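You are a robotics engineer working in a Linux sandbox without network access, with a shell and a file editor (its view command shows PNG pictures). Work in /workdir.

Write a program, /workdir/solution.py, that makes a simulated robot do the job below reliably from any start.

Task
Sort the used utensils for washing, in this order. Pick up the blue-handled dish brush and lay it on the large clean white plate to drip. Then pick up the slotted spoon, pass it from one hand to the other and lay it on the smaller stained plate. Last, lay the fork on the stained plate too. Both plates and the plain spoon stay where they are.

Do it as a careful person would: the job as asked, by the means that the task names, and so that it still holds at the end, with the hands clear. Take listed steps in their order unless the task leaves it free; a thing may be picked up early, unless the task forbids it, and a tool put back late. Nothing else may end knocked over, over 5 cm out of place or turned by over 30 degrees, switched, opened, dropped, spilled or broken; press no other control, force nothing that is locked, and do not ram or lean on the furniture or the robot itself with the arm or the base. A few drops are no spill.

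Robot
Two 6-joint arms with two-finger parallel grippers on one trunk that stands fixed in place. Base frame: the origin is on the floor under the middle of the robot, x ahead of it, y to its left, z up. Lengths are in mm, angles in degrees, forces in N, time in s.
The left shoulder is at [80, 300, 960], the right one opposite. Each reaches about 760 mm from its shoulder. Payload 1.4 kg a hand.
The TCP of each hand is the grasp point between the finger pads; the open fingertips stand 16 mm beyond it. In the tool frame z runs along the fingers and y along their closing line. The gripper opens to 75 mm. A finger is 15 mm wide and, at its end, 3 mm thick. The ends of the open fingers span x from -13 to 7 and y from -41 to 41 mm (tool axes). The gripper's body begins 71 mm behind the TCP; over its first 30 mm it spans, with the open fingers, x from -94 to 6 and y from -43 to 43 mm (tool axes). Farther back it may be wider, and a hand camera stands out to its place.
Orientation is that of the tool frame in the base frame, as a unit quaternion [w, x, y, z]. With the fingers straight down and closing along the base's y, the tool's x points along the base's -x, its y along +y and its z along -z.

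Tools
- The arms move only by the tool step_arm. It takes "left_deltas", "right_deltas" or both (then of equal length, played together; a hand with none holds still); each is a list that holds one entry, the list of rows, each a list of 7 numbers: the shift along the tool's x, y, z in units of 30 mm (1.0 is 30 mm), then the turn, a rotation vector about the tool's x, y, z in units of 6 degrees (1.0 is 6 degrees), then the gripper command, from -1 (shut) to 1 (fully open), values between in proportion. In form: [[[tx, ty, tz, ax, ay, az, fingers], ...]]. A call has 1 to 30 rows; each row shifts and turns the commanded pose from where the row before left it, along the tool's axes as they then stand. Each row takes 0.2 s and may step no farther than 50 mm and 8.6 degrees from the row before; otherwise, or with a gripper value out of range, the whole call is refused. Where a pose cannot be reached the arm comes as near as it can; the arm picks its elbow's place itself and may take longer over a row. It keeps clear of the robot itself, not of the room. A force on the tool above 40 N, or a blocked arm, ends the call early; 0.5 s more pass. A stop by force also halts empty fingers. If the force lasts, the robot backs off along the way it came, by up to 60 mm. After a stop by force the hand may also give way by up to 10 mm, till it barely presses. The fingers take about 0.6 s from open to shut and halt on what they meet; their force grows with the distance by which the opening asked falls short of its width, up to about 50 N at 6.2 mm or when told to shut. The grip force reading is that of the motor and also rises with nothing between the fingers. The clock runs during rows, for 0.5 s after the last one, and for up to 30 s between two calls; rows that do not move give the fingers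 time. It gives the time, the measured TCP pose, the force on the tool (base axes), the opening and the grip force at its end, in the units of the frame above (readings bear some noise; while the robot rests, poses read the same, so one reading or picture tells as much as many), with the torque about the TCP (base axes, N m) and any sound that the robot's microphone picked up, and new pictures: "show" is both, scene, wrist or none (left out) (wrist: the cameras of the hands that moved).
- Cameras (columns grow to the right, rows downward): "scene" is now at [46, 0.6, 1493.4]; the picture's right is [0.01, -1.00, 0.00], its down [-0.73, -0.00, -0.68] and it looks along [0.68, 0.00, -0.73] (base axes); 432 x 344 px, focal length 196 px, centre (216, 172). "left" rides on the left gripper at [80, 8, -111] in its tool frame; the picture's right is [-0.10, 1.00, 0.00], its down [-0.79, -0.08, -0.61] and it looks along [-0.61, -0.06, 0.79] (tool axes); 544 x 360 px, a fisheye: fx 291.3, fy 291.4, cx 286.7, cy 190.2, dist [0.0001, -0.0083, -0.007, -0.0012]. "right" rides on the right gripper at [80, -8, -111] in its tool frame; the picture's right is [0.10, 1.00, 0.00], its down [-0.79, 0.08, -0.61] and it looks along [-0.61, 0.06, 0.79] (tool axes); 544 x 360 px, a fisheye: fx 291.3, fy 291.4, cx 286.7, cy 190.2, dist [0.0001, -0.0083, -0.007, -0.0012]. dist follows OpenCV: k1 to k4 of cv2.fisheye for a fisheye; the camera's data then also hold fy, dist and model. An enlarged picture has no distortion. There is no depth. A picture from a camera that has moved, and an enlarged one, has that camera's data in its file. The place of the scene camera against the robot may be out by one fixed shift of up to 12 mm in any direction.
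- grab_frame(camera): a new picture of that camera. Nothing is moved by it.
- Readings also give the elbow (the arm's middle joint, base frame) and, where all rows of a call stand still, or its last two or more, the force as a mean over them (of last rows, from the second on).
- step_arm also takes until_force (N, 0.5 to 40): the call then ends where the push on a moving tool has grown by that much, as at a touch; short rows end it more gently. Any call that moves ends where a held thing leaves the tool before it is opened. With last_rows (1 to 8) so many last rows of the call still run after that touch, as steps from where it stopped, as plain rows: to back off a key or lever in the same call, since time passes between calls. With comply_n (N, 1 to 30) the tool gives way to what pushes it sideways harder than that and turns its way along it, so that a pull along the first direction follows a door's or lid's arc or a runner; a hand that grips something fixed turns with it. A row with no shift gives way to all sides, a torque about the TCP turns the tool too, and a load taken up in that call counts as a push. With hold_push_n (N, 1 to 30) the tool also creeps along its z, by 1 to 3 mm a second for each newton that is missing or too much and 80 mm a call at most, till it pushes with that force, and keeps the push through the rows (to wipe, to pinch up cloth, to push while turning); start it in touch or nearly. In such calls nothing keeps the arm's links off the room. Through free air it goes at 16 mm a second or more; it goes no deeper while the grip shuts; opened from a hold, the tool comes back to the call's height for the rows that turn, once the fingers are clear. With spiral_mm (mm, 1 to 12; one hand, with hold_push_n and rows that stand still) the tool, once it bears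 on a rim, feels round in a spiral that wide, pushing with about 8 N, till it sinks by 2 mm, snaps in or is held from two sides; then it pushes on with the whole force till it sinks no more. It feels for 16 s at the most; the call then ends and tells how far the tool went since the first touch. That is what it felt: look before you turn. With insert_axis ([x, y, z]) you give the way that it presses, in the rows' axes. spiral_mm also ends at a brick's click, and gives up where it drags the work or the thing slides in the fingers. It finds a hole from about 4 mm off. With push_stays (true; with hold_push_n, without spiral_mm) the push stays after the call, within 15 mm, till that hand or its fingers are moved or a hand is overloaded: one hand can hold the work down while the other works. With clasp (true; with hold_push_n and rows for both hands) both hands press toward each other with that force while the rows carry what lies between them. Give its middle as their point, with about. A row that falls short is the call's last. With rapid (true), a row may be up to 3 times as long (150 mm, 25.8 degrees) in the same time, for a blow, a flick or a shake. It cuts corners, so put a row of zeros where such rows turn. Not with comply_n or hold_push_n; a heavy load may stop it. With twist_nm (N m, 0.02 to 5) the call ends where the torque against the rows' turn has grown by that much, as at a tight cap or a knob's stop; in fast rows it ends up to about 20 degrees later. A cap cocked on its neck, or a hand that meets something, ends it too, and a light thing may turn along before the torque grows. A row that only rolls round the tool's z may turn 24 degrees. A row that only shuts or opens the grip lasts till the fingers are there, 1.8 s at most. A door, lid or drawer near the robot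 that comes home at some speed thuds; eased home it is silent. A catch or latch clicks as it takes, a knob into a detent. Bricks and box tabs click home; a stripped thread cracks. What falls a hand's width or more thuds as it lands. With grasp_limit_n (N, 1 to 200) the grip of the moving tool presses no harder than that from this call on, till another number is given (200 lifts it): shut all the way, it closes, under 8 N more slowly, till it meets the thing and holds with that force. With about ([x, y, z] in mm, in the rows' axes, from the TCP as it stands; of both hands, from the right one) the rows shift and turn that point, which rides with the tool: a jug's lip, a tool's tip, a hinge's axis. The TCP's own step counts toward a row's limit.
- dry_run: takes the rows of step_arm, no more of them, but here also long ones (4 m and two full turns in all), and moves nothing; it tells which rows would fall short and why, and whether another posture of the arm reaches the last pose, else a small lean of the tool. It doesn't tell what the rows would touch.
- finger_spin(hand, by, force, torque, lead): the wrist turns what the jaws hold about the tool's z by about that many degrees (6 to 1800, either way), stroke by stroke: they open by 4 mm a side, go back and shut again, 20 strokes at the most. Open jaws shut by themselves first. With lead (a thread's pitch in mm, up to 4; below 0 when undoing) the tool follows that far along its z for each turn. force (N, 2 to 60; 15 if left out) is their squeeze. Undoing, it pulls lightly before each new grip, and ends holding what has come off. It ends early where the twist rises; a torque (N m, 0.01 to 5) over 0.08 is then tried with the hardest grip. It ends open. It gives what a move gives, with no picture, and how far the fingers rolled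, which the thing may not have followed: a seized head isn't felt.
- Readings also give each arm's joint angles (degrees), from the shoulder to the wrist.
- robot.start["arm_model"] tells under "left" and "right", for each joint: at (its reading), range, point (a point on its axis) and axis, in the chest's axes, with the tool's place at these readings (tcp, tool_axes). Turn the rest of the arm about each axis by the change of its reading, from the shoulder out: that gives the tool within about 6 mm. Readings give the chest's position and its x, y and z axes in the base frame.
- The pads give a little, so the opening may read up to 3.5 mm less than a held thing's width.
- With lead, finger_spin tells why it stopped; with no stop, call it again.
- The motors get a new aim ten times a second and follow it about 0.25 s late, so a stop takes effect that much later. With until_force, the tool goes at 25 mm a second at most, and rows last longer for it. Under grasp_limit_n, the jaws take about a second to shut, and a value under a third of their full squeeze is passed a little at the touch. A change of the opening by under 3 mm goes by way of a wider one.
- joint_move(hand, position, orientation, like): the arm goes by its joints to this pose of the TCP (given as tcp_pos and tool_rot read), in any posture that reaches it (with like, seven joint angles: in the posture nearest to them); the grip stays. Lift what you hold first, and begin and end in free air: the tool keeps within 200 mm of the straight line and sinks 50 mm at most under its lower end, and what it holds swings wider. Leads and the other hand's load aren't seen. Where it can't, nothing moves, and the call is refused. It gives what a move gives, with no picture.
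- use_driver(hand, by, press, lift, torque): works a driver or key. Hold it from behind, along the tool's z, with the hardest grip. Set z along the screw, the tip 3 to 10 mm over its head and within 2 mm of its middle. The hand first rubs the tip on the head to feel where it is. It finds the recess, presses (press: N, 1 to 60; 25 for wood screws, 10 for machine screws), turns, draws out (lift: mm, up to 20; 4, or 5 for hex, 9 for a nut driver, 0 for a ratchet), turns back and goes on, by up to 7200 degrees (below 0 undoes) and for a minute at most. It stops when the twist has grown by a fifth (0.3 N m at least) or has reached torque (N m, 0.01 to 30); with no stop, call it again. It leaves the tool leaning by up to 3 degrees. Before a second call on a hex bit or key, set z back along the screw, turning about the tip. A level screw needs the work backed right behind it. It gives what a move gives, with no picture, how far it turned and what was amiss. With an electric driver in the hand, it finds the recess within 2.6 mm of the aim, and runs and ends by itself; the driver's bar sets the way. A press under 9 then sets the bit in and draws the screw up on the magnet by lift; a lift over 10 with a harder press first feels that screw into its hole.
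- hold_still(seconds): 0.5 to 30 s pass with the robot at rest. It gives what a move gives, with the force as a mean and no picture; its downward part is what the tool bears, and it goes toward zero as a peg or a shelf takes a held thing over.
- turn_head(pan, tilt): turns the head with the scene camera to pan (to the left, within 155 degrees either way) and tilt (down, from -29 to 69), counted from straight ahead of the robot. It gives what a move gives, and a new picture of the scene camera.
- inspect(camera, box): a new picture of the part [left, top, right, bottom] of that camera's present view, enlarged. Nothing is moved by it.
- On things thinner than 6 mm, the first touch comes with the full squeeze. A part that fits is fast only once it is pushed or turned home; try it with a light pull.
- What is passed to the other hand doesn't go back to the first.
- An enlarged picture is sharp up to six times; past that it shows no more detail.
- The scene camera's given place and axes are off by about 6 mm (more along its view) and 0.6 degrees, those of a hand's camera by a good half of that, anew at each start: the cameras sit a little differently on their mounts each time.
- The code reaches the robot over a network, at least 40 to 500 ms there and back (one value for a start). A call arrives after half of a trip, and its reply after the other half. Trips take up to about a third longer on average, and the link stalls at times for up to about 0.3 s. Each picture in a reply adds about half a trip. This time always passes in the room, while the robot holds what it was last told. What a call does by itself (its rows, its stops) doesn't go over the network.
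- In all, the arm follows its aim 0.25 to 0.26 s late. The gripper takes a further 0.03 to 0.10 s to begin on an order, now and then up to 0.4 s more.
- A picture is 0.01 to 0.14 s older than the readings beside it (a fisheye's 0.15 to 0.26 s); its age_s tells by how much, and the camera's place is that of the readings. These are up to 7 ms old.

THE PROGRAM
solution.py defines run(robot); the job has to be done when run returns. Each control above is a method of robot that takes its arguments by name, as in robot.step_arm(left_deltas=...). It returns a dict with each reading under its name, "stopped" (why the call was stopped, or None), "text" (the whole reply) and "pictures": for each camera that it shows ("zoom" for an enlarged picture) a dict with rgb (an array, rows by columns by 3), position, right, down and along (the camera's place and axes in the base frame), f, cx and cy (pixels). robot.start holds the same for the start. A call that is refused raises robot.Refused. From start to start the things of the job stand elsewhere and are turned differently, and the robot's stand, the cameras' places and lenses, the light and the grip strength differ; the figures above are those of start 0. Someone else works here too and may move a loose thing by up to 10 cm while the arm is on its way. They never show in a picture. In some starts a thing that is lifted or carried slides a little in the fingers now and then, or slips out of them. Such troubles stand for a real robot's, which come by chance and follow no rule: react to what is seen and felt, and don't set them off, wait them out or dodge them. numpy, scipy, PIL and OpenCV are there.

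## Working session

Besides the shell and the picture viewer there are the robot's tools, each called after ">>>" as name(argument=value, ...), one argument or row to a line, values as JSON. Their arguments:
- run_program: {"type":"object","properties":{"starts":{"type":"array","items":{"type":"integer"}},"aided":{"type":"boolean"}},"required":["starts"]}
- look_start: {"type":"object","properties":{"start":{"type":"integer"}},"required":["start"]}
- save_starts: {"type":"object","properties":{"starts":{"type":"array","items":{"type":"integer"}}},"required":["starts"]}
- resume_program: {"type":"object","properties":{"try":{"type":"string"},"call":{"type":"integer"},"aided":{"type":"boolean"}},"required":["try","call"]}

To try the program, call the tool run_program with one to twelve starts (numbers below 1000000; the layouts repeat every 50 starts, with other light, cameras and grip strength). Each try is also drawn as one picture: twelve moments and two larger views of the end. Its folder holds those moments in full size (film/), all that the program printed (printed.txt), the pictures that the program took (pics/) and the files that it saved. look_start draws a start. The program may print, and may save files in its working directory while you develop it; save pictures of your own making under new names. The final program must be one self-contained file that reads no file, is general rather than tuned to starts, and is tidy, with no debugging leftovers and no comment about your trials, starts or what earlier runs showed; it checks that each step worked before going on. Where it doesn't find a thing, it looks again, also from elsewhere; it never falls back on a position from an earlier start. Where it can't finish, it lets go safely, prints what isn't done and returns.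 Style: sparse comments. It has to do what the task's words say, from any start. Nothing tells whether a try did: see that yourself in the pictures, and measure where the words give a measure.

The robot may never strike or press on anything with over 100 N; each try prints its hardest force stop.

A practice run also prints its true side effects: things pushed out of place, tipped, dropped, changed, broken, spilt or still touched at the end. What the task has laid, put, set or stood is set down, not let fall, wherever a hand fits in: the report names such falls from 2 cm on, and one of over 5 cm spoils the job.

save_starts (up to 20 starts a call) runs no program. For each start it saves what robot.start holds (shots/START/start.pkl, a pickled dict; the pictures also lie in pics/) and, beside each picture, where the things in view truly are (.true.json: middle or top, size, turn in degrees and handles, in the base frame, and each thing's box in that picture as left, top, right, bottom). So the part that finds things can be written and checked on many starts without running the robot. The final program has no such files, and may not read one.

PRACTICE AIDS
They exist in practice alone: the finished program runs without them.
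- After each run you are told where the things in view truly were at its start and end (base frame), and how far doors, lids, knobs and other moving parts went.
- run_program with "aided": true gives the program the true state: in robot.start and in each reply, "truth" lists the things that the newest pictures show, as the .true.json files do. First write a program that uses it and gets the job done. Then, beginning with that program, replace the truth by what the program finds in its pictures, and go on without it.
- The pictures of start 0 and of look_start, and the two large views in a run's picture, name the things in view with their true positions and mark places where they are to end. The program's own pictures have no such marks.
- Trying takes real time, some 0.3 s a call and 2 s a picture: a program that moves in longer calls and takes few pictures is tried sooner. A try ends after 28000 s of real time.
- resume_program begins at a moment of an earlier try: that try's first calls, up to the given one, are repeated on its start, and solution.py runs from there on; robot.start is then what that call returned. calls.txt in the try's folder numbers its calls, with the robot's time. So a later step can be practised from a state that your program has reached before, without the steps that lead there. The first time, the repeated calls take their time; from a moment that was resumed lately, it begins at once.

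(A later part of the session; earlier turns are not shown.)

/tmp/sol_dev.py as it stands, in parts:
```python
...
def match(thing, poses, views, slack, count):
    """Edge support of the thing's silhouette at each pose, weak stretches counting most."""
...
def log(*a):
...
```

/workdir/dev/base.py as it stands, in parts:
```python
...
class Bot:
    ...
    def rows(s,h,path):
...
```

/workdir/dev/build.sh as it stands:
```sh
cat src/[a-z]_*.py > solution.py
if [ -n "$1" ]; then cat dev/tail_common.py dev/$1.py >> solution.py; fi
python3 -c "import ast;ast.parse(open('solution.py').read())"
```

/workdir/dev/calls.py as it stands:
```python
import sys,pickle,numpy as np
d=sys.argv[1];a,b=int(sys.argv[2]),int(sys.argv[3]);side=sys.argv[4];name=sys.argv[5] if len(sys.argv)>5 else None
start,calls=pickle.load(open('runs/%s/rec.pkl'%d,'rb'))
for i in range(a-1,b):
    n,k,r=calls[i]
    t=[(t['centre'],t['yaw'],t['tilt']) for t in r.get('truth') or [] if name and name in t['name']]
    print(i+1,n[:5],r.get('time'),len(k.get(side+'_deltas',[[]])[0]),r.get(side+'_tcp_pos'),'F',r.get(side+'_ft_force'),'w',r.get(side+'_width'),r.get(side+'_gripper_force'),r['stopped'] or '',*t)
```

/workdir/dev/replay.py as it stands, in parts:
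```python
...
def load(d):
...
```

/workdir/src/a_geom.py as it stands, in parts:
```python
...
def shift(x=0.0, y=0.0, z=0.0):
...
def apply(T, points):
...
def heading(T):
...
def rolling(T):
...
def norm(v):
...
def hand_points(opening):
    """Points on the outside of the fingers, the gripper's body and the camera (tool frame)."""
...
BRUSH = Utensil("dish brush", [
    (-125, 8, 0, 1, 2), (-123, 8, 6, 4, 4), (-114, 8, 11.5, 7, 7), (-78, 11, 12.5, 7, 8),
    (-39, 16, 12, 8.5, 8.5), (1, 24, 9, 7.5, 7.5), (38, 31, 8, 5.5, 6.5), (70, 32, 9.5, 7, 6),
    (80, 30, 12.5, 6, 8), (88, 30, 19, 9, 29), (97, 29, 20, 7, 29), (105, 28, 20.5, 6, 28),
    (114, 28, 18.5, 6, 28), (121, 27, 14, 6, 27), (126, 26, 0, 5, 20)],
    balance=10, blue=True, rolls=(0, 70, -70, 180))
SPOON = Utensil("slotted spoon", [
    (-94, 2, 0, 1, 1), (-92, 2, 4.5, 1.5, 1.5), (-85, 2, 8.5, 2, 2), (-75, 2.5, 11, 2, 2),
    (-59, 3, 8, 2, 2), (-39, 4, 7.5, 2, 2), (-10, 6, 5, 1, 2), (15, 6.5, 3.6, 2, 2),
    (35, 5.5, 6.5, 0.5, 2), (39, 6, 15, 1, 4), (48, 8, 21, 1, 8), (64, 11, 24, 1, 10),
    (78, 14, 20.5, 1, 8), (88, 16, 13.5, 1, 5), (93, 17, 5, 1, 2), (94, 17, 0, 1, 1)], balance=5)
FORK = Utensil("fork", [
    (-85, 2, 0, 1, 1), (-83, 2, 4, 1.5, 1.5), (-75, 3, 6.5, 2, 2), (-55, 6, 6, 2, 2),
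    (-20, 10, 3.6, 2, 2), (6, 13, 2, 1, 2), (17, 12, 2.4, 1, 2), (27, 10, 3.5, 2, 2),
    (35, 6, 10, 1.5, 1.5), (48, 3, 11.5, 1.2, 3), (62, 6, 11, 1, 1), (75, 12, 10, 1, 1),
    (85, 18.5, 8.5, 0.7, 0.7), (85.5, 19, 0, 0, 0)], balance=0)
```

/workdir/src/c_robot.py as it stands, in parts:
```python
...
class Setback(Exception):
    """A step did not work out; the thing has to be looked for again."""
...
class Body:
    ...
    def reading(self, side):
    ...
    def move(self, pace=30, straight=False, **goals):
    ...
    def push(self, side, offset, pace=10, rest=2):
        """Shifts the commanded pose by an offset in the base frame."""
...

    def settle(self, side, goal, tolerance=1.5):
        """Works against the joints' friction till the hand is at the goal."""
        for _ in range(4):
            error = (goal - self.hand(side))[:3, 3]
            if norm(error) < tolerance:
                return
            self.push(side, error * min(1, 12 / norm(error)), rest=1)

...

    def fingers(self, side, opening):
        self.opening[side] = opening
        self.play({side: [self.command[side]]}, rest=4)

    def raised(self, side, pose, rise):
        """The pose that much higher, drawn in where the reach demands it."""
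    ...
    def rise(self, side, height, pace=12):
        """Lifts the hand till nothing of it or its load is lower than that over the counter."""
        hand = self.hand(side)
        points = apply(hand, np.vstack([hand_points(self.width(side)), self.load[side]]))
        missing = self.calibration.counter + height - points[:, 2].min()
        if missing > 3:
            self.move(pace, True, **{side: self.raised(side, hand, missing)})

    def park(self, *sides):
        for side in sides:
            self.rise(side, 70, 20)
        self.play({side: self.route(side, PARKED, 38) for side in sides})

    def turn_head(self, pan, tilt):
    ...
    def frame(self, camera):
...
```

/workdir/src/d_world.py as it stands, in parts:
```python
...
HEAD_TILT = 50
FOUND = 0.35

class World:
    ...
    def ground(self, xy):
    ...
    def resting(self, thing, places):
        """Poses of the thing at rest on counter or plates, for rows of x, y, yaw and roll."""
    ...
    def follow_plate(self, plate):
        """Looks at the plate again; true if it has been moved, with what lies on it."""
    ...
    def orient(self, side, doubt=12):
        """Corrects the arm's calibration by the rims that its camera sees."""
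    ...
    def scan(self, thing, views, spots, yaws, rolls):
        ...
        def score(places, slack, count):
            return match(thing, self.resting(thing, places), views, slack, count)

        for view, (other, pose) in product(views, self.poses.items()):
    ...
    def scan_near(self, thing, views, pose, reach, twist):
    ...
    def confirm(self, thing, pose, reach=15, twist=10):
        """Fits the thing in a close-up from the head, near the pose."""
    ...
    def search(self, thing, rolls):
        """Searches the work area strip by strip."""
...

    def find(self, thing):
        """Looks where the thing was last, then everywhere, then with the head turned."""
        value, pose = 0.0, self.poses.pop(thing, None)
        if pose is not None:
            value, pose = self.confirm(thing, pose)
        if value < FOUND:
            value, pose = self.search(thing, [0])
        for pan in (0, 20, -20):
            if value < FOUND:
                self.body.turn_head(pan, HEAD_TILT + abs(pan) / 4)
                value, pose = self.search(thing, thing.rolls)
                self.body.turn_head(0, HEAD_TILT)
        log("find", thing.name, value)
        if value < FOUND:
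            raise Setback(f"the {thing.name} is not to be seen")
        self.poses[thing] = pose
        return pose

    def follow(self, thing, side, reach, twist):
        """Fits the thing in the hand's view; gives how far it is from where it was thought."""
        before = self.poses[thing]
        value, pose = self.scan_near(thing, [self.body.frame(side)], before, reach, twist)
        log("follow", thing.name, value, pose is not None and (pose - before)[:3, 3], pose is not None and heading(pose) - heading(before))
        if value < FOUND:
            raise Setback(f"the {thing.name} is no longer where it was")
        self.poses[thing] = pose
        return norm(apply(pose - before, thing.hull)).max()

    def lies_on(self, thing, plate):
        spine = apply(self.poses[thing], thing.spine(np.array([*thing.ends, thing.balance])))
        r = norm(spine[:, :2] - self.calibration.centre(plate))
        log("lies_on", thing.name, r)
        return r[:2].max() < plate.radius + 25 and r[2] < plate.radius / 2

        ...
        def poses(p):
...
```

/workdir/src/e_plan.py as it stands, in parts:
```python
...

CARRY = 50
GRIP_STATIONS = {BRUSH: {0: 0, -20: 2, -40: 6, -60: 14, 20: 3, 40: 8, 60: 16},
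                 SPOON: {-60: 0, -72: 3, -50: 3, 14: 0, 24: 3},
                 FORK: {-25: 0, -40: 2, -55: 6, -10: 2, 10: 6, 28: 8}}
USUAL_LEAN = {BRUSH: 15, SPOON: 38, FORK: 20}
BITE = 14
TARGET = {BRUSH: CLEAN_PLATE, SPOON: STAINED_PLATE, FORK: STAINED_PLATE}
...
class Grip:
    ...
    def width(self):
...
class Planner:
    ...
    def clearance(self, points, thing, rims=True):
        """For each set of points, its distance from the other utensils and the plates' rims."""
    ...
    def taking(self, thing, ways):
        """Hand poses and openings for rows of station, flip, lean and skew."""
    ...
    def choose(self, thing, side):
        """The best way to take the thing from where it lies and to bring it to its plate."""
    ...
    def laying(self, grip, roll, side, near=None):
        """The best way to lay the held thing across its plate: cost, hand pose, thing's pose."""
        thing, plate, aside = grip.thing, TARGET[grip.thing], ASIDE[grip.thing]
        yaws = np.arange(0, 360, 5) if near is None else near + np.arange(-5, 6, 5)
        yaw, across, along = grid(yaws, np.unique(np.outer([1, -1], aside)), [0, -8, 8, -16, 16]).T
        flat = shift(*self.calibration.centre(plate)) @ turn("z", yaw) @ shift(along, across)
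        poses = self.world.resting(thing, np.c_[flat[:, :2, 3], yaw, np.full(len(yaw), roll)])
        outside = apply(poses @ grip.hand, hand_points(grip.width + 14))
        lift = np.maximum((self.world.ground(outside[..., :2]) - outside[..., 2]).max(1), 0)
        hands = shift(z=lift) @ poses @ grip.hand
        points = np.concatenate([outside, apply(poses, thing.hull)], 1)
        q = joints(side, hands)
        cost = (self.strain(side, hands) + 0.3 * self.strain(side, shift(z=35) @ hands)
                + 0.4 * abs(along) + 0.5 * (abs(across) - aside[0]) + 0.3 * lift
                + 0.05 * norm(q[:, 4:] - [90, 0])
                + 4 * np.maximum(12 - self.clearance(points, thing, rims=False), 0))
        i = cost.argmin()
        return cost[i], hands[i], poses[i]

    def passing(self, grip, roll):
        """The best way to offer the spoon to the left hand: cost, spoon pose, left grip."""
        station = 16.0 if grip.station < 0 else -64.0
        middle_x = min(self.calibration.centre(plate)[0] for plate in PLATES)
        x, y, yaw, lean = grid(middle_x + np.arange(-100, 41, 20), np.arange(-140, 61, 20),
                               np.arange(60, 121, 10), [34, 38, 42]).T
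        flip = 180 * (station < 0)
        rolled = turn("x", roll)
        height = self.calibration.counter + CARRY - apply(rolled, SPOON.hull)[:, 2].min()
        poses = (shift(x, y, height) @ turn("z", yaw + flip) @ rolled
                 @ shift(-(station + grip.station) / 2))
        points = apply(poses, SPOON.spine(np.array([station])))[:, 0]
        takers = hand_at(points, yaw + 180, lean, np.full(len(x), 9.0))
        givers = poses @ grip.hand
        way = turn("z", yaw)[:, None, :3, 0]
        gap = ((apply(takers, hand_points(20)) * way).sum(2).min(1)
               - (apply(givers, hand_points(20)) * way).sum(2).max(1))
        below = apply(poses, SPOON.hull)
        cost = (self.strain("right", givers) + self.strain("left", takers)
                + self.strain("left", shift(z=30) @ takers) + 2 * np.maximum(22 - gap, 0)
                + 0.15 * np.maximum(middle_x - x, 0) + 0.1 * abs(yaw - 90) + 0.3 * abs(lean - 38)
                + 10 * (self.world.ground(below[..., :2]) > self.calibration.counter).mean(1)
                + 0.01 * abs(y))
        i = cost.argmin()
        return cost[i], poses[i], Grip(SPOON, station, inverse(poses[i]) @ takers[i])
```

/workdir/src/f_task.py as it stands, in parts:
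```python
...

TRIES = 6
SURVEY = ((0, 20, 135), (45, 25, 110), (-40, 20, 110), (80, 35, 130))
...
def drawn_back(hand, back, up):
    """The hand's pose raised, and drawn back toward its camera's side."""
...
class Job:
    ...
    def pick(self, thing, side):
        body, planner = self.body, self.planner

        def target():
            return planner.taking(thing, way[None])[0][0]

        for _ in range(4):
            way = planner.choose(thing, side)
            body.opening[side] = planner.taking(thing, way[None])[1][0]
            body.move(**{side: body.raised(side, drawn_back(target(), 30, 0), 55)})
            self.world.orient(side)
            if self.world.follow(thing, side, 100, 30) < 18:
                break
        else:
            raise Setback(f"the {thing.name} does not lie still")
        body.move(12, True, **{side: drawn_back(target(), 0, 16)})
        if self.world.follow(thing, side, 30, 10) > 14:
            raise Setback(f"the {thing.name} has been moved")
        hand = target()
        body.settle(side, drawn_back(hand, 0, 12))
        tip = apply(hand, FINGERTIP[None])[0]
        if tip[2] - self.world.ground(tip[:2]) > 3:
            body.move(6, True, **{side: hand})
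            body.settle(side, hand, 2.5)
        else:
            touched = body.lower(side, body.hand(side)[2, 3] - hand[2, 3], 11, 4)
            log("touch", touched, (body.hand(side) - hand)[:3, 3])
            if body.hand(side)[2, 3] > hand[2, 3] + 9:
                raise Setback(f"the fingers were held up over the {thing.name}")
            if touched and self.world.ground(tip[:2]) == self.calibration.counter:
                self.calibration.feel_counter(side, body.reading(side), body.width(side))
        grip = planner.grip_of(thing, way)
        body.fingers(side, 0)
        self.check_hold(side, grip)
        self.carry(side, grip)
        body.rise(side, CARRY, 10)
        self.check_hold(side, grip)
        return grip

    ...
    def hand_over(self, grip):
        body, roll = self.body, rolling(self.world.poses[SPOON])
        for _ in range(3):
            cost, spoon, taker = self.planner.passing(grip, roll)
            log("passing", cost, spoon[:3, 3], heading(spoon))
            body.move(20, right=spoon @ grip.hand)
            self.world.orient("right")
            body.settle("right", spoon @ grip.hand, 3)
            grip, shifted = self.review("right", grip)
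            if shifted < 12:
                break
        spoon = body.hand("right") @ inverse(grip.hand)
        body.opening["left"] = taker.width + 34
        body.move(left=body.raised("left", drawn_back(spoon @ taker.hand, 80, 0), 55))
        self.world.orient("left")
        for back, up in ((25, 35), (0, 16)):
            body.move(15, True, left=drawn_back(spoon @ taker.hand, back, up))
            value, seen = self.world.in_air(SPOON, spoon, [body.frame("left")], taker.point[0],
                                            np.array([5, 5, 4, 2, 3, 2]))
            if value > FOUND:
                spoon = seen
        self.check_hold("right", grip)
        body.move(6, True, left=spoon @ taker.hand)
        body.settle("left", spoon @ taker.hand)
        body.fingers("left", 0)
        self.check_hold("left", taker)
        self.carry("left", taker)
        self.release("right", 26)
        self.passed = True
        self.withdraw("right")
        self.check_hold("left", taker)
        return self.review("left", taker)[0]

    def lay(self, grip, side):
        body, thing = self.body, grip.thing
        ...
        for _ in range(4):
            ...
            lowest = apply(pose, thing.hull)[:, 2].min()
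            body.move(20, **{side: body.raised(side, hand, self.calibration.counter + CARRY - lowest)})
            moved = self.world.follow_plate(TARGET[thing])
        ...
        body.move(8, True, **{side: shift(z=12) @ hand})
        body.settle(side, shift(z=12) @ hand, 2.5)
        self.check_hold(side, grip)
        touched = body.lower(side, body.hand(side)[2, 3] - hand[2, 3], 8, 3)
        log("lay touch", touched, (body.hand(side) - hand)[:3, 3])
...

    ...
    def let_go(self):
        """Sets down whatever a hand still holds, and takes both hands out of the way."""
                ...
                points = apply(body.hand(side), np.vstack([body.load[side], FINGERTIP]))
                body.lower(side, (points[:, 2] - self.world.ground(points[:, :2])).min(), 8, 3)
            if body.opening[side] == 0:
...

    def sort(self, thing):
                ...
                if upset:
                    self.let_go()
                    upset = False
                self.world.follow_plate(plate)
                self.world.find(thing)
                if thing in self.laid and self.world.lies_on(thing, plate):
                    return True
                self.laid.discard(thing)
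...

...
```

>>> run_program(
  starts=[4,7,11,15],
  aided=true,
)

```text
start 4: the program ran to its end; ended at 486 s after 228 calls; force stops 0; side effects: none; picture: runs/011_start4/film.png
truly, at the start (base frame, mm): dish brush middle [449.0, -180.0, 887.0], turned 0.0 degrees; dinner plate middle [497.0, -442.0, 880.0], turned -15.0 degrees; slotted spoon middle [449.0, -73.0, 878.0], turned -29.0 degrees; used plate middle [489.0, 142.0, 878.0], turned -15.0 degrees; fork middle [522.0, 323.0, 878.0], turned -21.0 degrees; top bench drawer unit drawer middle [618.0, 150.0, 744.0], slid to 0.0 (shut 0.0, open 475.0); left bench cupboard door middle [419.0, -283.0, 491.0], turned to 0.0 degrees (shut 0.0, open 108.0); second bench drawer unit drawer middle [618.0, 150.0, 609.0], slid to 0.0 (shut 0.0, open 475.0)
truly, at the end (base frame, mm): dish brush middle [449.0, -180.0, 887.0], turned 0.0 degrees; dinner plate middle [497.0, -442.0, 880.0], turned -15.0 degrees; slotted spoon middle [511.0, -76.0, 878.0], turned -25.0 degrees; used plate middle [489.0, 142.0, 878.0], turned -15.0 degrees; fork middle [522.0, 323.0, 878.0], turned -21.0 degrees
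truly, parts that move: top bench drawer unit drawer slides from 0 (shut) to 475 (open) mm: 0 at the start, 0 to 0 on the way, 0 at the end; left bench cupboard door turns from 0 (shut) to 108 (open) degrees: 0 at the start, 0 to 0 on the way, 0 at the end; second bench drawer unit drawer slides from 0 (shut) to 475 (open) mm: 0 at the start, 0 to 0 on the way, 0 at the end

start 7: the program ran to its end; ended at 442 s after 215 calls; force stops 0; side effects: dish brush was dragged, not carried; picture: runs/011_start7/film.png
truly, at the start (base frame, mm): dish brush middle [484.0, -131.0, 888.0], turned -176.0 degrees; dinner plate middle [500.0, -379.0, 880.0], turned 13.0 degrees; slotted spoon middle [483.0, -58.0, 878.0], turned 1.0 degrees; used plate middle [523.0, 118.0, 878.0], turned -10.0 degrees; fork middle [409.0, 454.0, 878.0], turned 94.0 degrees; top bench drawer unit drawer middle [568.0, 200.0, 744.0], slid to 0.0 (shut 0.0, open 475.0)
truly, at the end (base frame, mm): dish brush middle [417.0, -170.0, 888.0], turned -175.0 degrees; dinner plate middle [500.0, -379.0, 880.0], turned 13.0 degrees; slotted spoon middle [464.0, -54.0, 878.0], turned 0.0 degrees; used plate middle [523.0, 118.0, 878.0], turned -10.0 degrees; fork middle [409.0, 454.0, 878.0], turned 94.0 degrees
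truly, parts that move: top bench drawer unit drawer slides from 0 (shut) to 475 (open) mm: 0 at the start, 0 to 0 on the way, 0 at the end; second bench drawer unit drawer slides from 0 (shut) to 475 (open) mm: 0 at the start, 0 to 0 on the way, 0 at the end; red stop button slides from 0 (shut) to 4 (open) mm: -0 at the start, -0 to -0 on the way, -0 at the end; green wash button slides from 0 (shut) to 4 (open) mm: -0 at the start, -0 to -0 on the way, -0 at the end; belt switch turns from 0 (shut) to 50 (open) degrees: 0 at the start, 0 to 0 on the way, 0 at the end; left bench cupboard door turns from 0 (shut) to 108 (open) degrees: 0 at the start, 0 to 0 on the way, 0 at the end

start 11: the program ran to its end; ended at 410 s after 240 calls; force stops 0; side effects: none; picture: runs/011_start11/film.png
truly, at the start (base frame, mm): dish brush middle [432.0, -186.0, 888.0], turned -4.0 degrees; dinner plate middle [456.0, -409.0, 880.0], turned -175.0 degrees; slotted spoon middle [384.0, -48.0, 878.0], turned 15.0 degrees; used plate middle [491.0, 154.0, 878.0], turned 170.0 degrees; fork middle [438.0, 383.0, 878.0], turned -7.0 degrees; top bench drawer unit drawer middle [568.0, 150.0, 744.0], slid to 0.0 (shut 0.0, open 475.0)
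truly, at the end (base frame, mm): dish brush middle [432.0, -186.0, 888.0], turned -4.0 degrees; dinner plate middle [456.0, -409.0, 880.0], turned -175.0 degrees; slotted spoon middle [434.0, -80.0, 878.0], turned 11.0 degrees; used plate middle [491.0, 154.0, 878.0], turned 170.0 degrees; fork middle [438.0, 383.0, 878.0], turned -7.0 degrees
truly, parts that move: top bench drawer unit drawer slides from 0 (shut) to 475 (open) mm: 0 at the start, 0 to 0 on the way, 0 at the end; second bench drawer unit drawer slides from 0 (shut) to 475 (open) mm: 0 at the start, 0 to 0 on the way, 0 at the end; belt switch turns from 0 (shut) to 50 (open) degrees: 0 at the start, 0 to 0 on the way, 0 at the end; red stop button slides from 0 (shut) to 4 (open) mm: -0 at the start, -0 to -0 on the way, -0 at the end; green wash button slides from 0 (shut) to 4 (open) mm: -0 at the start, -0 to -0 on the way, -0 at the end; left bench cupboard door turns from 0 (shut) to 108 (open) degrees: 0 at the start, 0 to 0 on the way, 0 at the end

start 15: the program ran to its end; ended at 349 s after 204 calls; force stops 0; side effects: none; picture: runs/011_start15/film.png
truly, at the start (base frame, mm): dish brush middle [502.0, -128.0, 888.0], turned 1.0 degrees; dinner plate middle [471.0, -434.0, 880.0], turned 145.0 degrees; slotted spoon middle [496.0, -39.0, 878.0], turned -178.0 degrees; used plate middle [509.0, 200.0, 878.0], turned 2.0 degrees; fork middle [443.0, 459.0, 878.0], turned 12.0 degrees; top bench drawer unit drawer middle [568.0, 200.0, 744.0], slid to 0.0 (shut 0.0, open 475.0)
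truly, at the end (base frame, mm): dish brush middle [502.0, -128.0, 888.0], turned 1.0 degrees; dinner plate middle [471.0, -434.0, 880.0], turned 145.0 degrees; slotted spoon middle [509.0, -30.0, 878.0], turned -176.0 degrees; used plate middle [509.0, 200.0, 878.0], turned 2.0 degrees; fork middle [443.0, 459.0, 878.0], turned 12.0 degrees
truly, parts that move: top bench drawer unit drawer slides from 0 (shut) to 475 (open) mm: 0 at the start, 0 to 0 on the way, 0 at the end; second bench drawer unit drawer slides from 0 (shut) to 475 (open) mm: 0 at the start, 0 to 0 on the way, 0 at the end
```

```bash
cd /workdir; grep -hE "RESULT|!" runs/011_*/log.txt | cut -c1-170
```

```text
 55 RESULT -60 39 w22.1 tilt 3 s -51 w22.1 tilt 4 s -52 w22.1 tilt 5 s -51 w22.1 tilt 6 s -51
 89 RESULT -50 39 w16.2 tilt 2 s -38 w16.2 tilt 4 s -38 w16.1 tilt 5 s -38 w16.1 tilt 6 s -36
132 RESULT -42 42 w15.1 tilt 3 s -32 w15.1 tilt 4 s -32 w15.1 tilt 4 s -31 w15.1 tilt 4 s -31
166 RESULT -34 42 w14.9 tilt 2 s -19 w14.9 tilt 3 s -20 w14.9 tilt 4 s -20 w14.9 tilt 4 s -20
197 RESULT -42 39 w15.3 tilt 2 s -29 w15.3 tilt 3 s -30 w15.3 tilt 3 s -29 w15.3 tilt 3 s -29
231 RESULT -50 42 w17.3 tilt 3 s -38 w17.3 tilt 4 s -39 w17.3 tilt 7 s -39 w17.3 tilt 8 s -39
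 61 RESULT 14 39 w7.7 tilt 2 s 6 w7.7 tilt 3 s 7 w7.7 tilt 3 s 7 w7.7 tilt 2 s 6
 94 RESULT 6 39 w8.2 tilt 1 s 6 w8.2 tilt 2 s 7 w8.2 tilt 2 s 8 w8.2 tilt 1 s 6
129 RESULT 22 39 w9.6 tilt 2 s 15 w9.6 tilt 3 s 17 w9.6 tilt 3 s 17 w9.6 tilt 1 s 15
161 RESULT 14 33 w8.3 tilt 1 s 8 w8.3 tilt 3 s 9 w8.3 tilt 3 s 9 w8.3 tilt 1 s 8
193 RESULT 14 45 w8.2 tilt 2 s 3 w8.2 tilt 3 s 5 w8.2 tilt 3 s 5 w8.2 tilt 2 s 3
 57 RESULT -60 39 w17.9 tilt 2 s -38 w17.8 tilt 4 s -39 w17.7 tilt 6 s -39 w17.7 tilt 6 s -37
 88 RESULT -50 39 w15.2 tilt 2 s -28 w15.2 tilt 3 s -29 w15.2 tilt 3 s -29 w15.2 tilt 2 s -27
122 RESULT -42 42 w15.0 tilt 3 s -28 w15.1 tilt 4 s -28 w15.1 tilt 4 s -29 w15.1 tilt 3 s -27
153 RESULT -34 42 w15.3 tilt 2 s -19 w15.3 tilt 3 s -19 w15.3 tilt 4 s -18 w15.3 tilt 3 s -17
184 RESULT -42 39 w15.3 tilt 2 s -29 w15.3 tilt 3 s -29 w15.3 tilt 4 s -29 w15.3 tilt 3 s -28
214 RESULT -50 42 w17.3 tilt 3 s -39 w17.3 tilt 4 s -39 w17.2 tilt 7 s -39 w17.3 tilt 7 s -37
 60 RESULT -60 39 w22.2 tilt 2 s -67 w22.2 tilt 3 s -68 w22.2 tilt 4 s -68 w22.2 tilt 4 s -67
 95 RESULT -50 39 w16.3 tilt 3 s -52 w16.3 tilt 4 s -53 w16.2 tilt 7 s -53 w16.2 tilt 7 s -52
123 RESULT -42 42 w15.4 tilt 3 s -44 w15.4 tilt 3 s -46 w15.4 tilt 3 s -46 w15.4 tilt 4 s -44
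157 RESULT -34 42 w15.6 tilt 3 s -37 w15.6 tilt 4 s -37 w15.6 tilt 4 s -38 w15.6 tilt 4 s -36
182 RESULT -42 39 the right hand does not hold the slotted spoon
207 RESULT -50 42 w17.9 tilt 2 s -56 w17.9 tilt 4 s -57 w17.7 tilt 7 s -57 w17.7 tilt 8 s -55
```

```bash
cd /workdir; python3 - <<'EOF'
import pickle
s,c=pickle.load(open('runs/011_start7/rec.pkl','rb'));last=None
for i,(n,k,r) in enumerate(c):
    for t in r.get('truth') or []:
        if t['name']=='dish brush' and t['centre']!=last: print(i+1,n,t['centre'],t['yaw'],r.get('right_tcp_pos'));last=t['centre']
EOF
sed -n '/157 RESULT/,/182 RESULT/p' runs/011_start7/log.txt | cut -c1-120; python3 dev/calls.py 011_start7 174 183 right spoon
```

```text
1 step_arm [484.0, -131.0, 888.0] -176.0 [178.3, -550.6, 1057.6]
37 step_arm [417.0, -170.0, 888.0] -175.0 [385.4, -59.1, 951.2]
157 RESULT -34 42 w15.6 tilt 3 s -37 w15.6 tilt 4 s -37 w15.6 tilt 4 s -38 w15.6 tilt 4 s -36
169 find slotted spoon 0.81
172 follow slotted spoon 0.71 [-0.8  0.2 -0.1] -1.09
174 follow slotted spoon 0.62 [ 0.5 -1.8  0. ] 0.55
181 touch True [0.8 0.9 6.4]
182 hold right 0.20 15.15
182 RESULT -42 39 the right hand does not hold the slotted spoon
174 grab_ None 0 None F None w None None  ([468.0, -59.0, 878.0], 2.0, 0)
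175 step_ 354.5 2 [417.2, -48.5, 909.5] F [0.0, 1.3, 0.1] w 41.4 0.1  ([468.0, -59.0, 878.0], 2.0, 0)
176 step_ 355.8 2 [416.5, -49.2, 907.0] F [0.0, 1.0, 1.8] w 41.4 0.0  ([468.0, -59.0, 878.0], 2.0, 0)
177 step_ 357.1 2 [414.4, -50.8, 903.8] F [0.9, 2.5, 1.4] w 41.4 0.0  ([468.0, -59.0, 878.0], 2.0, 0)
178 step_ 358.4 2 [414.1, -51.1, 903.5] F [-0.1, -0.7, -0.1] w 41.4 0.0  ([468.0, -59.0, 878.0], 2.0, 0)
179 step_ 359.7 2 [414.4, -50.9, 903.6] F [-0.9, 0.3, 0.2] w 41.4 0.1  ([468.0, -59.0, 878.0], 2.0, 0)
180 step_ 360.9 2 [416.3, -49.3, 904.4] F [-0.2, 1.5, 2.3] w 41.4 0.0  ([468.0, -59.0, 878.0], 2.0, 0)
181 step_ 362.2 2 [415.9, -49.2, 901.3] F [0.1, 0.8, 1.7] w 41.4 0.0  ([468.0, -59.0, 878.0], 2.0, 0)
182 step_ 364.5 5 [416.0, -49.5, 901.2] F [-0.3, 0.4, 2.5] w 0.2 30.3  ([468.0, -56.0, 878.0], -1.0, 0)
183 step_ 366.6 5 [416.1, -49.3, 901.1] F [-0.8, 0.0, 3.4] w 19.9 0.1  ([468.0, -56.0, 878.0], -1.0, 0)
```

```bash
cd /workdir; cat > dev/desc.py <<'EOF'
import sys,pickle,numpy as np,re
from scipy.spatial.transform import Rotation as R
for d in sys.argv[1:]:
    start,calls=pickle.load(open(d+'/rec.pkl','rb'));rows={}
    for side in ('left','right'):
        p=np.array(start[side+'_tcp_pos']);w,x,y,z=start[side+'_tool_rot'];M=R.from_quat([x,y,z,w]);m=p.copy()
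        for i,(n,k,r) in enumerate(calls):
            if side+'_deltas' not in k: continue
            p0,m0=p.copy(),m
            for row in k[side+'_deltas'][0]: p=p+M.apply(np.array(row[:3])*30);M=M*R.from_rotvec(np.array(row[3:6])*6,degrees=True)
            m=np.array(r[side+'_tcp_pos']);rows[i+1]=((p-p0),(m-m0)[2],(m-p)[2],r[side+'_ft_force'][2])
    for l in open(d+'/log.txt'):
        if 'touch' in l:
            n=int(l.split()[0]);k=n;o=[]
            while k in rows and abs(rows[k][0][:2]).max()<.05 and rows[k][0][2]<0: o.insert(0,'%.0f/%.0f/%.1f'%(-rows[k][1],rows[k][2],rows[k][3]));k-=1
            print(d[-7:],'L' if 'lay' in l else 'P','%5s'%l.split()[-1].strip('[]'),' '.join(o[-7:]))
EOF
python3 dev/desc.py runs/009_start0 runs/010_start[1234] runs/011_start7 runs/011_start11
```

```text
_start0 L  -1.9 6/-2/0.8 4/-3/1.6 4/-4/-0.1 0/-1/3.3 -0/2/5.0
_start0 P   1.4 10/6/-0.7 1/9/2.7 1/12/5.6
_start0 L  -3.7 2/2/2.6 1/5/2.5 2/6/3.6 2/7/2.5 3/8/2.3 0/10/3.6 0/13/3.3
_start0 P   1.4 9/8/1.2 6/7/0.9 2/9/2.3 0/13/4.8
_start0 L   1.9 3/-2/0.2 3/-2/0.7 2/-1/0.5 0/2/1.5 1/4/3.2
_start1 L  -0.9 5/2/2.2 3/2/1.1 1/3/1.7 2/5/1.0 2/6/1.5 0/8/3.8 0/11/4.3
_start1 P   1.1 5/6/0.3 4/6/1.2 2/8/1.2 3/9/1.9 2/11/3.8 0/15/4.5
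_start1 L       6/0/0.9 2/1/2.5 2/2/1.8 1/4/2.6 1/6/2.6
_start1 P       4/8/0.9 6/7/-1.0 1/9/2.5 0/13/5.0
_start1 L  -1.3 2/-1/0.2 2/0/1.8 3/0/-0.2 1/2/2.2 4/1/1.7 1/3/2.4 0/6/2.4
_start2 L  10.2 -0/-5/1.1 1/-3/0.8 1/-1/0.3
_start2 P       11/-3/-0.5 -1/2/-0.9 -0/6/1.9
_start2 L       1/1/1.5 4/1/1.9 3/1/0.3 4/1/1.9 2/1/2.2 0/4/1.5 1/6/2.1
_start2 P  -1.9 1/4/0.6 3/5/2.2 3/6/1.8 3/7/2.1 4/7/1.3 1/10/3.3 0/14/6.9
_start2 L  -1.2 2/-5/0.6 1/-3/1.7 4/-3/0.6 1/-1/0.8 3/-1/1.7 0/1/3.8 0/4/5.0
_start3 L  -0.5 3/-1/1.8 3/-1/0.1 2/1/0.3 1/2/1.5 3/2/0.7 1/4/1.7 1/7/2.1
_start3 P   0.3 1/7/2.2 4/7/2.0 3/8/1.1 4/8/1.8 1/10/3.2 0/14/4.7
_start3 P  -0.2 1/9/1.8 3/11/2.2 5/10/2.7 3/11/2.5 0/15/5.2 0/18/6.5
_start3 L   4.2 3/4/1.0 1/7/2.3 2/8/1.2 1/10/2.7 1/12/2.7
_start3 P   1.1 1/6/1.8 6/4/2.0 4/4/1.9 1/7/4.4 0/11/6.6
_start3 L       11/-6/-0.3 1/-4/-0.2 0/-1/1.6
_start4 L  -0.1 3/-1/0.2 4/-2/0.7 3/-2/0.0 2/-0/2.1 2/1/2.5 1/3/3.5 0/6/4.6
_start4 P   2.7 5/7/2.4 3/7/3.2 0/11/5.0 0/15/7.3
_start4 L   1.5 5/2/1.4 4/1/0.1 1/3/1.8 1/5/2.1
_start4 P  -0.5 0/0/-0.1 3/1/1.6 2/3/0.6 2/5/1.5 2/7/2.0 0/11/5.8
_start4 L   2.5 2/-1/0.2 3/-1/-0.1 1/1/0.4 1/3/1.6
_start7 P  -0.7 2/3/0.8 2/5/1.4 2/7/2.2 4/7/3.2 0/10/6.0 1/14/7.4
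_start7 P       -0/5/1.3 3/7/2.8 4/6/1.2 3/7/2.2 0/11/4.6 0/14/7.9
_start7 P   0.7 7/7/0.8 4/7/-0.1 1/10/4.5 0/14/8.0
_start7 P   0.8 2/6/1.3 3/7/2.0 5/6/2.8 0/10/4.0 0/14/8.0
_start7 P   6.4 -0/1/0.2 -1/6/2.3 3/7/1.7
_start7 P   0.3 6/7/1.5 4/8/1.7 2/10/3.5 0/14/7.0
start11 P   0.3 4/4/3.0 4/4/1.7 2/5/4.6 0/9/8.7
start11 P   0.8 6/3/2.3 4/3/0.7 1/6/4.9 0/10/8.0
start11 P   0.5 6/2/1.7 4/2/2.7 1/5/5.2 0/9/8.1
start11 P   0.9 7/3/2.0 4/2/3.1 0/6/5.8 -0/10/8.3
start11 P   0.3 7/4/2.0 3/4/1.6 1/7/3.7 0/11/8.2
start11 P   0.8 6/2/1.1 4/2/2.2 1/6/4.7 0/10/8.6
```

```bash
cd /workdir; python3 - <<'EOF'
def edit(p,*pairs):
    s=open(p).read()
    for a,b in pairs:
        if isinstance(a,tuple): a=s[s.index(a[0]):s.index(a[1])]
        assert a in s,(p,a);s=s.replace(a,b)
    open(p,'w').write(s)
open('dev/ed.py','w').write('''def edit(p,*pairs):
    p='/workdir/'+p;s=open(p).read()
    for a,b in pairs:
        if isinstance(a,tuple): i=s.index(a[0]);a=s[i:s.index(a[1],i) if a[1] else None]
        assert s.count(a)==1,(p,s.count(a),a);s=s.replace(a,b)
    open(p,'w').write(s)
''')
edit('src/c_robot.py',
(("    def settle(","    def fingers("),'''    def settle(self, side, goal, tolerance=2.5, axes=(1, 1, 1)):
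        """Works against the joints' friction till the hand is at the goal."""
        for _ in range(5):
            error = (goal - self.hand(side))[:3, 3] * axes
            if norm(error) < tolerance:
                return
            self.push(side, error * min(0.8, 5 / norm(error)))

    def lower(self, side, gap, beyond, force):
        """Feels down for a touch expected gap mm below; true if the hand was held up.

        Friction alone can hold a joint for some steps, so a halt counts only with a force.
        """
        expected = self.reading(side)[2, 3] - gap
        if gap > 8:
            self.push(side, np.array([0, 0, 6 - gap]), pace=6, rest=1)
        heights = [self.reading(side)[2, 3]]
        while heights[-1] > expected - beyond and len(heights) < 20:
            self.push(side, np.array([0, 0, -3.5]), rest=1)
            heights.append(self.reading(side)[2, 3])
            needed = force + np.clip((heights[-1] - expected - 2) / 2, 0, 3)
            borne = self.state[side + "_ft_force"][2] > needed
            steps = 2 if borne else 6
            if len(heights) > steps and heights[-1 - steps] - heights[-1] < 2.2:
                return True
        return False

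'''),
(("        hand = self.hand(side)\n        points = apply(hand, np.vstack","    def park("),'''        for tolerance in (3, 6):
            hand = self.hand(side)
            points = apply(hand, np.vstack([hand_points(self.width(side)), self.load[side]]))
            missing = self.calibration.counter + height - points[:, 2].min()
            if missing > tolerance and tolerance == 3:
                self.move(pace, True, **{side: self.raised(side, hand, missing)})
            elif missing > tolerance:
                self.push(side, np.array([0, 0, min(missing, 10)]))

'''))
edit('src/d_world.py',
("FOUND = 0.35","FOUND, SURE = 0.42, 0.6"),
(("    def find(self","    def follow(self"),'''    def find(self, thing, rolls=(0,)):
        """Looks where the thing was last, then everywhere, then with the head turned."""
        fit, last = (0.0, None), self.poses.pop(thing, None)
        if last is not None:
            fit = self.confirm(thing, last)
        if fit[0] < SURE:
            fit = max(fit, self.search(thing, rolls), key=lambda f: f[0])
        for pan in (20, -20):
            if fit[0] < FOUND:
                self.body.turn_head(pan, HEAD_TILT + 5)
                fit = self.search(thing, thing.rolls)
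                self.body.turn_head(0, HEAD_TILT)
        log("find", thing.name, fit[0], fit[1] is not None and rolling(fit[1]))
        if fit[0] < FOUND:
            raise Setback(f"the {thing.name} is not to be seen")
        self.poses[thing] = fit[1]

'''),
(("    def follow(self","    def lies_on("),'''    def follow(self, thing, side, reach, twist):
        """Fits the thing in the hand's view, where it has to be about as it was thought."""
        before = self.poses[thing]
        value, pose = self.scan_near(thing, [self.body.frame(side)], before, reach, twist)
        log("follow", thing.name, value, pose is not None and (pose - before)[:3, 3], pose is not None and heading(pose) - heading(before))
        if value < FOUND or norm(apply(pose - before, thing.hull)).max() > 20:
            raise Setback(f"the {thing.name} is no longer where it was")
        self.poses[thing] = pose

'''),
("            return match(thing, self.resting(thing, places), views, slack, count)\n",
 "            upturned = 0.03 * (abs(places[:, 3]) > 30)\n            return match(thing, self.resting(thing, places), views, slack, count) - upturned\n"))
edit('src/e_plan.py',
("CARRY = 50","CARRY = {BRUSH: 50, SPOON: 48, FORK: 58}"),
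("SPOON: {-60: 0, -72: 3, -50: 3, 14: 0, 24: 3}","SPOON: {-42: 0, -48: 10, -74: 18, 14: 0, 22: 3}"),
("SPOON: 38, FORK","SPOON: 40, FORK"),("BITE = 14","BITE = 18"),
("station = 16.0 if grip.station < 0 else -64.0","station = 20.0 if grip.station < -12 else -66.0"),
("[34, 38, 42]","[36, 40, 44, 48]"),("counter + CARRY -","counter + CARRY[SPOON] -"),
("np.full(len(x), 9.0)","np.full(len(x), 8.0)"),
("+ 0.01 * abs(y))","+ 0.01 * abs(y) + 2 * np.maximum(30 - self.clearance(both, SPOON), 0))"),
(("        gap = ((apply(takers","        below ="),'''        left, right = apply(takers, hand_points(20)), apply(givers, hand_points(20))
        gap = (left * way).sum(2).min(1) - (right * way).sum(2).max(1)
        both = np.concatenate([left, right], 1)
'''),
("        lift = np.maximum((self.world.ground(outside[..., :2]) - outside[..., 2]).max(1), 0)\n",
 "        over = outside[..., 2] - self.world.ground(outside[..., :2])\n        lift = np.maximum(-over.min(1), 0)\n"),
("+ 0.05 * norm(q[:, 4:] - [90, 0])","+ 0.05 * norm(q[:, 4:] - [90, 0]) + 2 * np.maximum(12 - over[:, -8:].min(1), 0)"))
edit('src/f_task.py',
("TRIES = 6","TRIES = 8"),
(("        for _ in range(4):\n            way = planner.choose","        tip = apply("),'''        way = planner.choose(thing, side)
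        body.opening[side] = planner.taking(thing, way[None])[1][0]
        body.move(**{side: body.raised(side, drawn_back(target(), 30, 0), 55)})
        self.world.orient(side)
        self.world.follow(thing, side, 100, 30)
        body.move(12, True, **{side: drawn_back(target(), 0, 16)})
        self.world.follow(thing, side, 40, 10)
        hand = target()
        body.settle(side, hand, axes=(1, 1, 0))
'''),
("            body.settle(side, hand, 2.5)\n","            body.settle(side, hand, 3)\n"),
("hand[2, 3], 11, 4)","hand[2, 3], 11, 5.5)"),
("body.rise(side, CARRY, 10)","body.rise(side, CARRY[thing], 10)"),
("counter + CARRY - lowest","counter + CARRY[thing] - lowest"),
("body.settle(\"right\", spoon @ grip.hand, 3)","body.settle(\"right\", spoon @ grip.hand, 4)"),
("        body.settle(side, shift(z=12) @ hand, 2.5)\n","        body.settle(side, hand, 3, axes=(1, 1, 0))\n"),
("hand[2, 3], 8, 3)","hand[2, 3], 8, 3.5)"),(".min(), 8, 3)",".min(), 8, 3.5)"),
('''                    self.let_go()
                    upset = False
                self.world.follow_plate(plate)
                self.world.find(thing)
''','''                    self.let_go()
                    self.world.poses.pop(thing, None)
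                self.world.follow_plate(plate)
                self.world.find(thing, thing.rolls if upset else (0,))
                upset = False
'''),
("        body.fingers(\"left\", 0)\n","        log('taker off', (body.hand('left') - spoon @ taker.hand)[:3, 3])\n        body.fingers(\"left\", 0)\n"))
EOF
cat > dev/sum.py <<'EOF'
import sys,glob,re
for d in sorted(glob.glob('runs/%s_*'%sys.argv[1]),key=lambda d:int(d.split('start')[1])):
    L=[l.rstrip() for l in open(d+'/log.txt')];o=[]
    def vals(key):
        r={}
        for l in L:
            m=re.match(r'\s*\d+ %s (dish brush|slotted spoon|fork) (-?[\d.]+)'%key,l)
            if m: r.setdefault(m[1],[]).append(float(m[2]))
        return key+' '+'/'.join('%.2f'%min(r[k])if k in r else '-' for k in ('dish brush','slotted spoon','fork'))
    z=lambda key:' '.join(('' if 'False' not in l else '!')+re.findall(r'-?[\d.]+',l)[-1] for l in L if re.match(r'\s*\d+ '+key,l))
    print(d.split('_')[1],vals('find'),vals('follow'),vals('in_air'),'| touch',z('touch'),'| lay',z('lay touch'),'| taker',z('taker'),'| r',[re.findall(r'[\d.]+',l)[-1] for l in L if 'lies_on' in l][-3:])
    for l in L:
        if any(w in l for w in ('SETBACK',' ! ','refound')) or ('survey' in l and l.count("'")<8): print('    ',l[:170])
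EOF
sh dev/build.sh t_full
```

```text
(no output)
```

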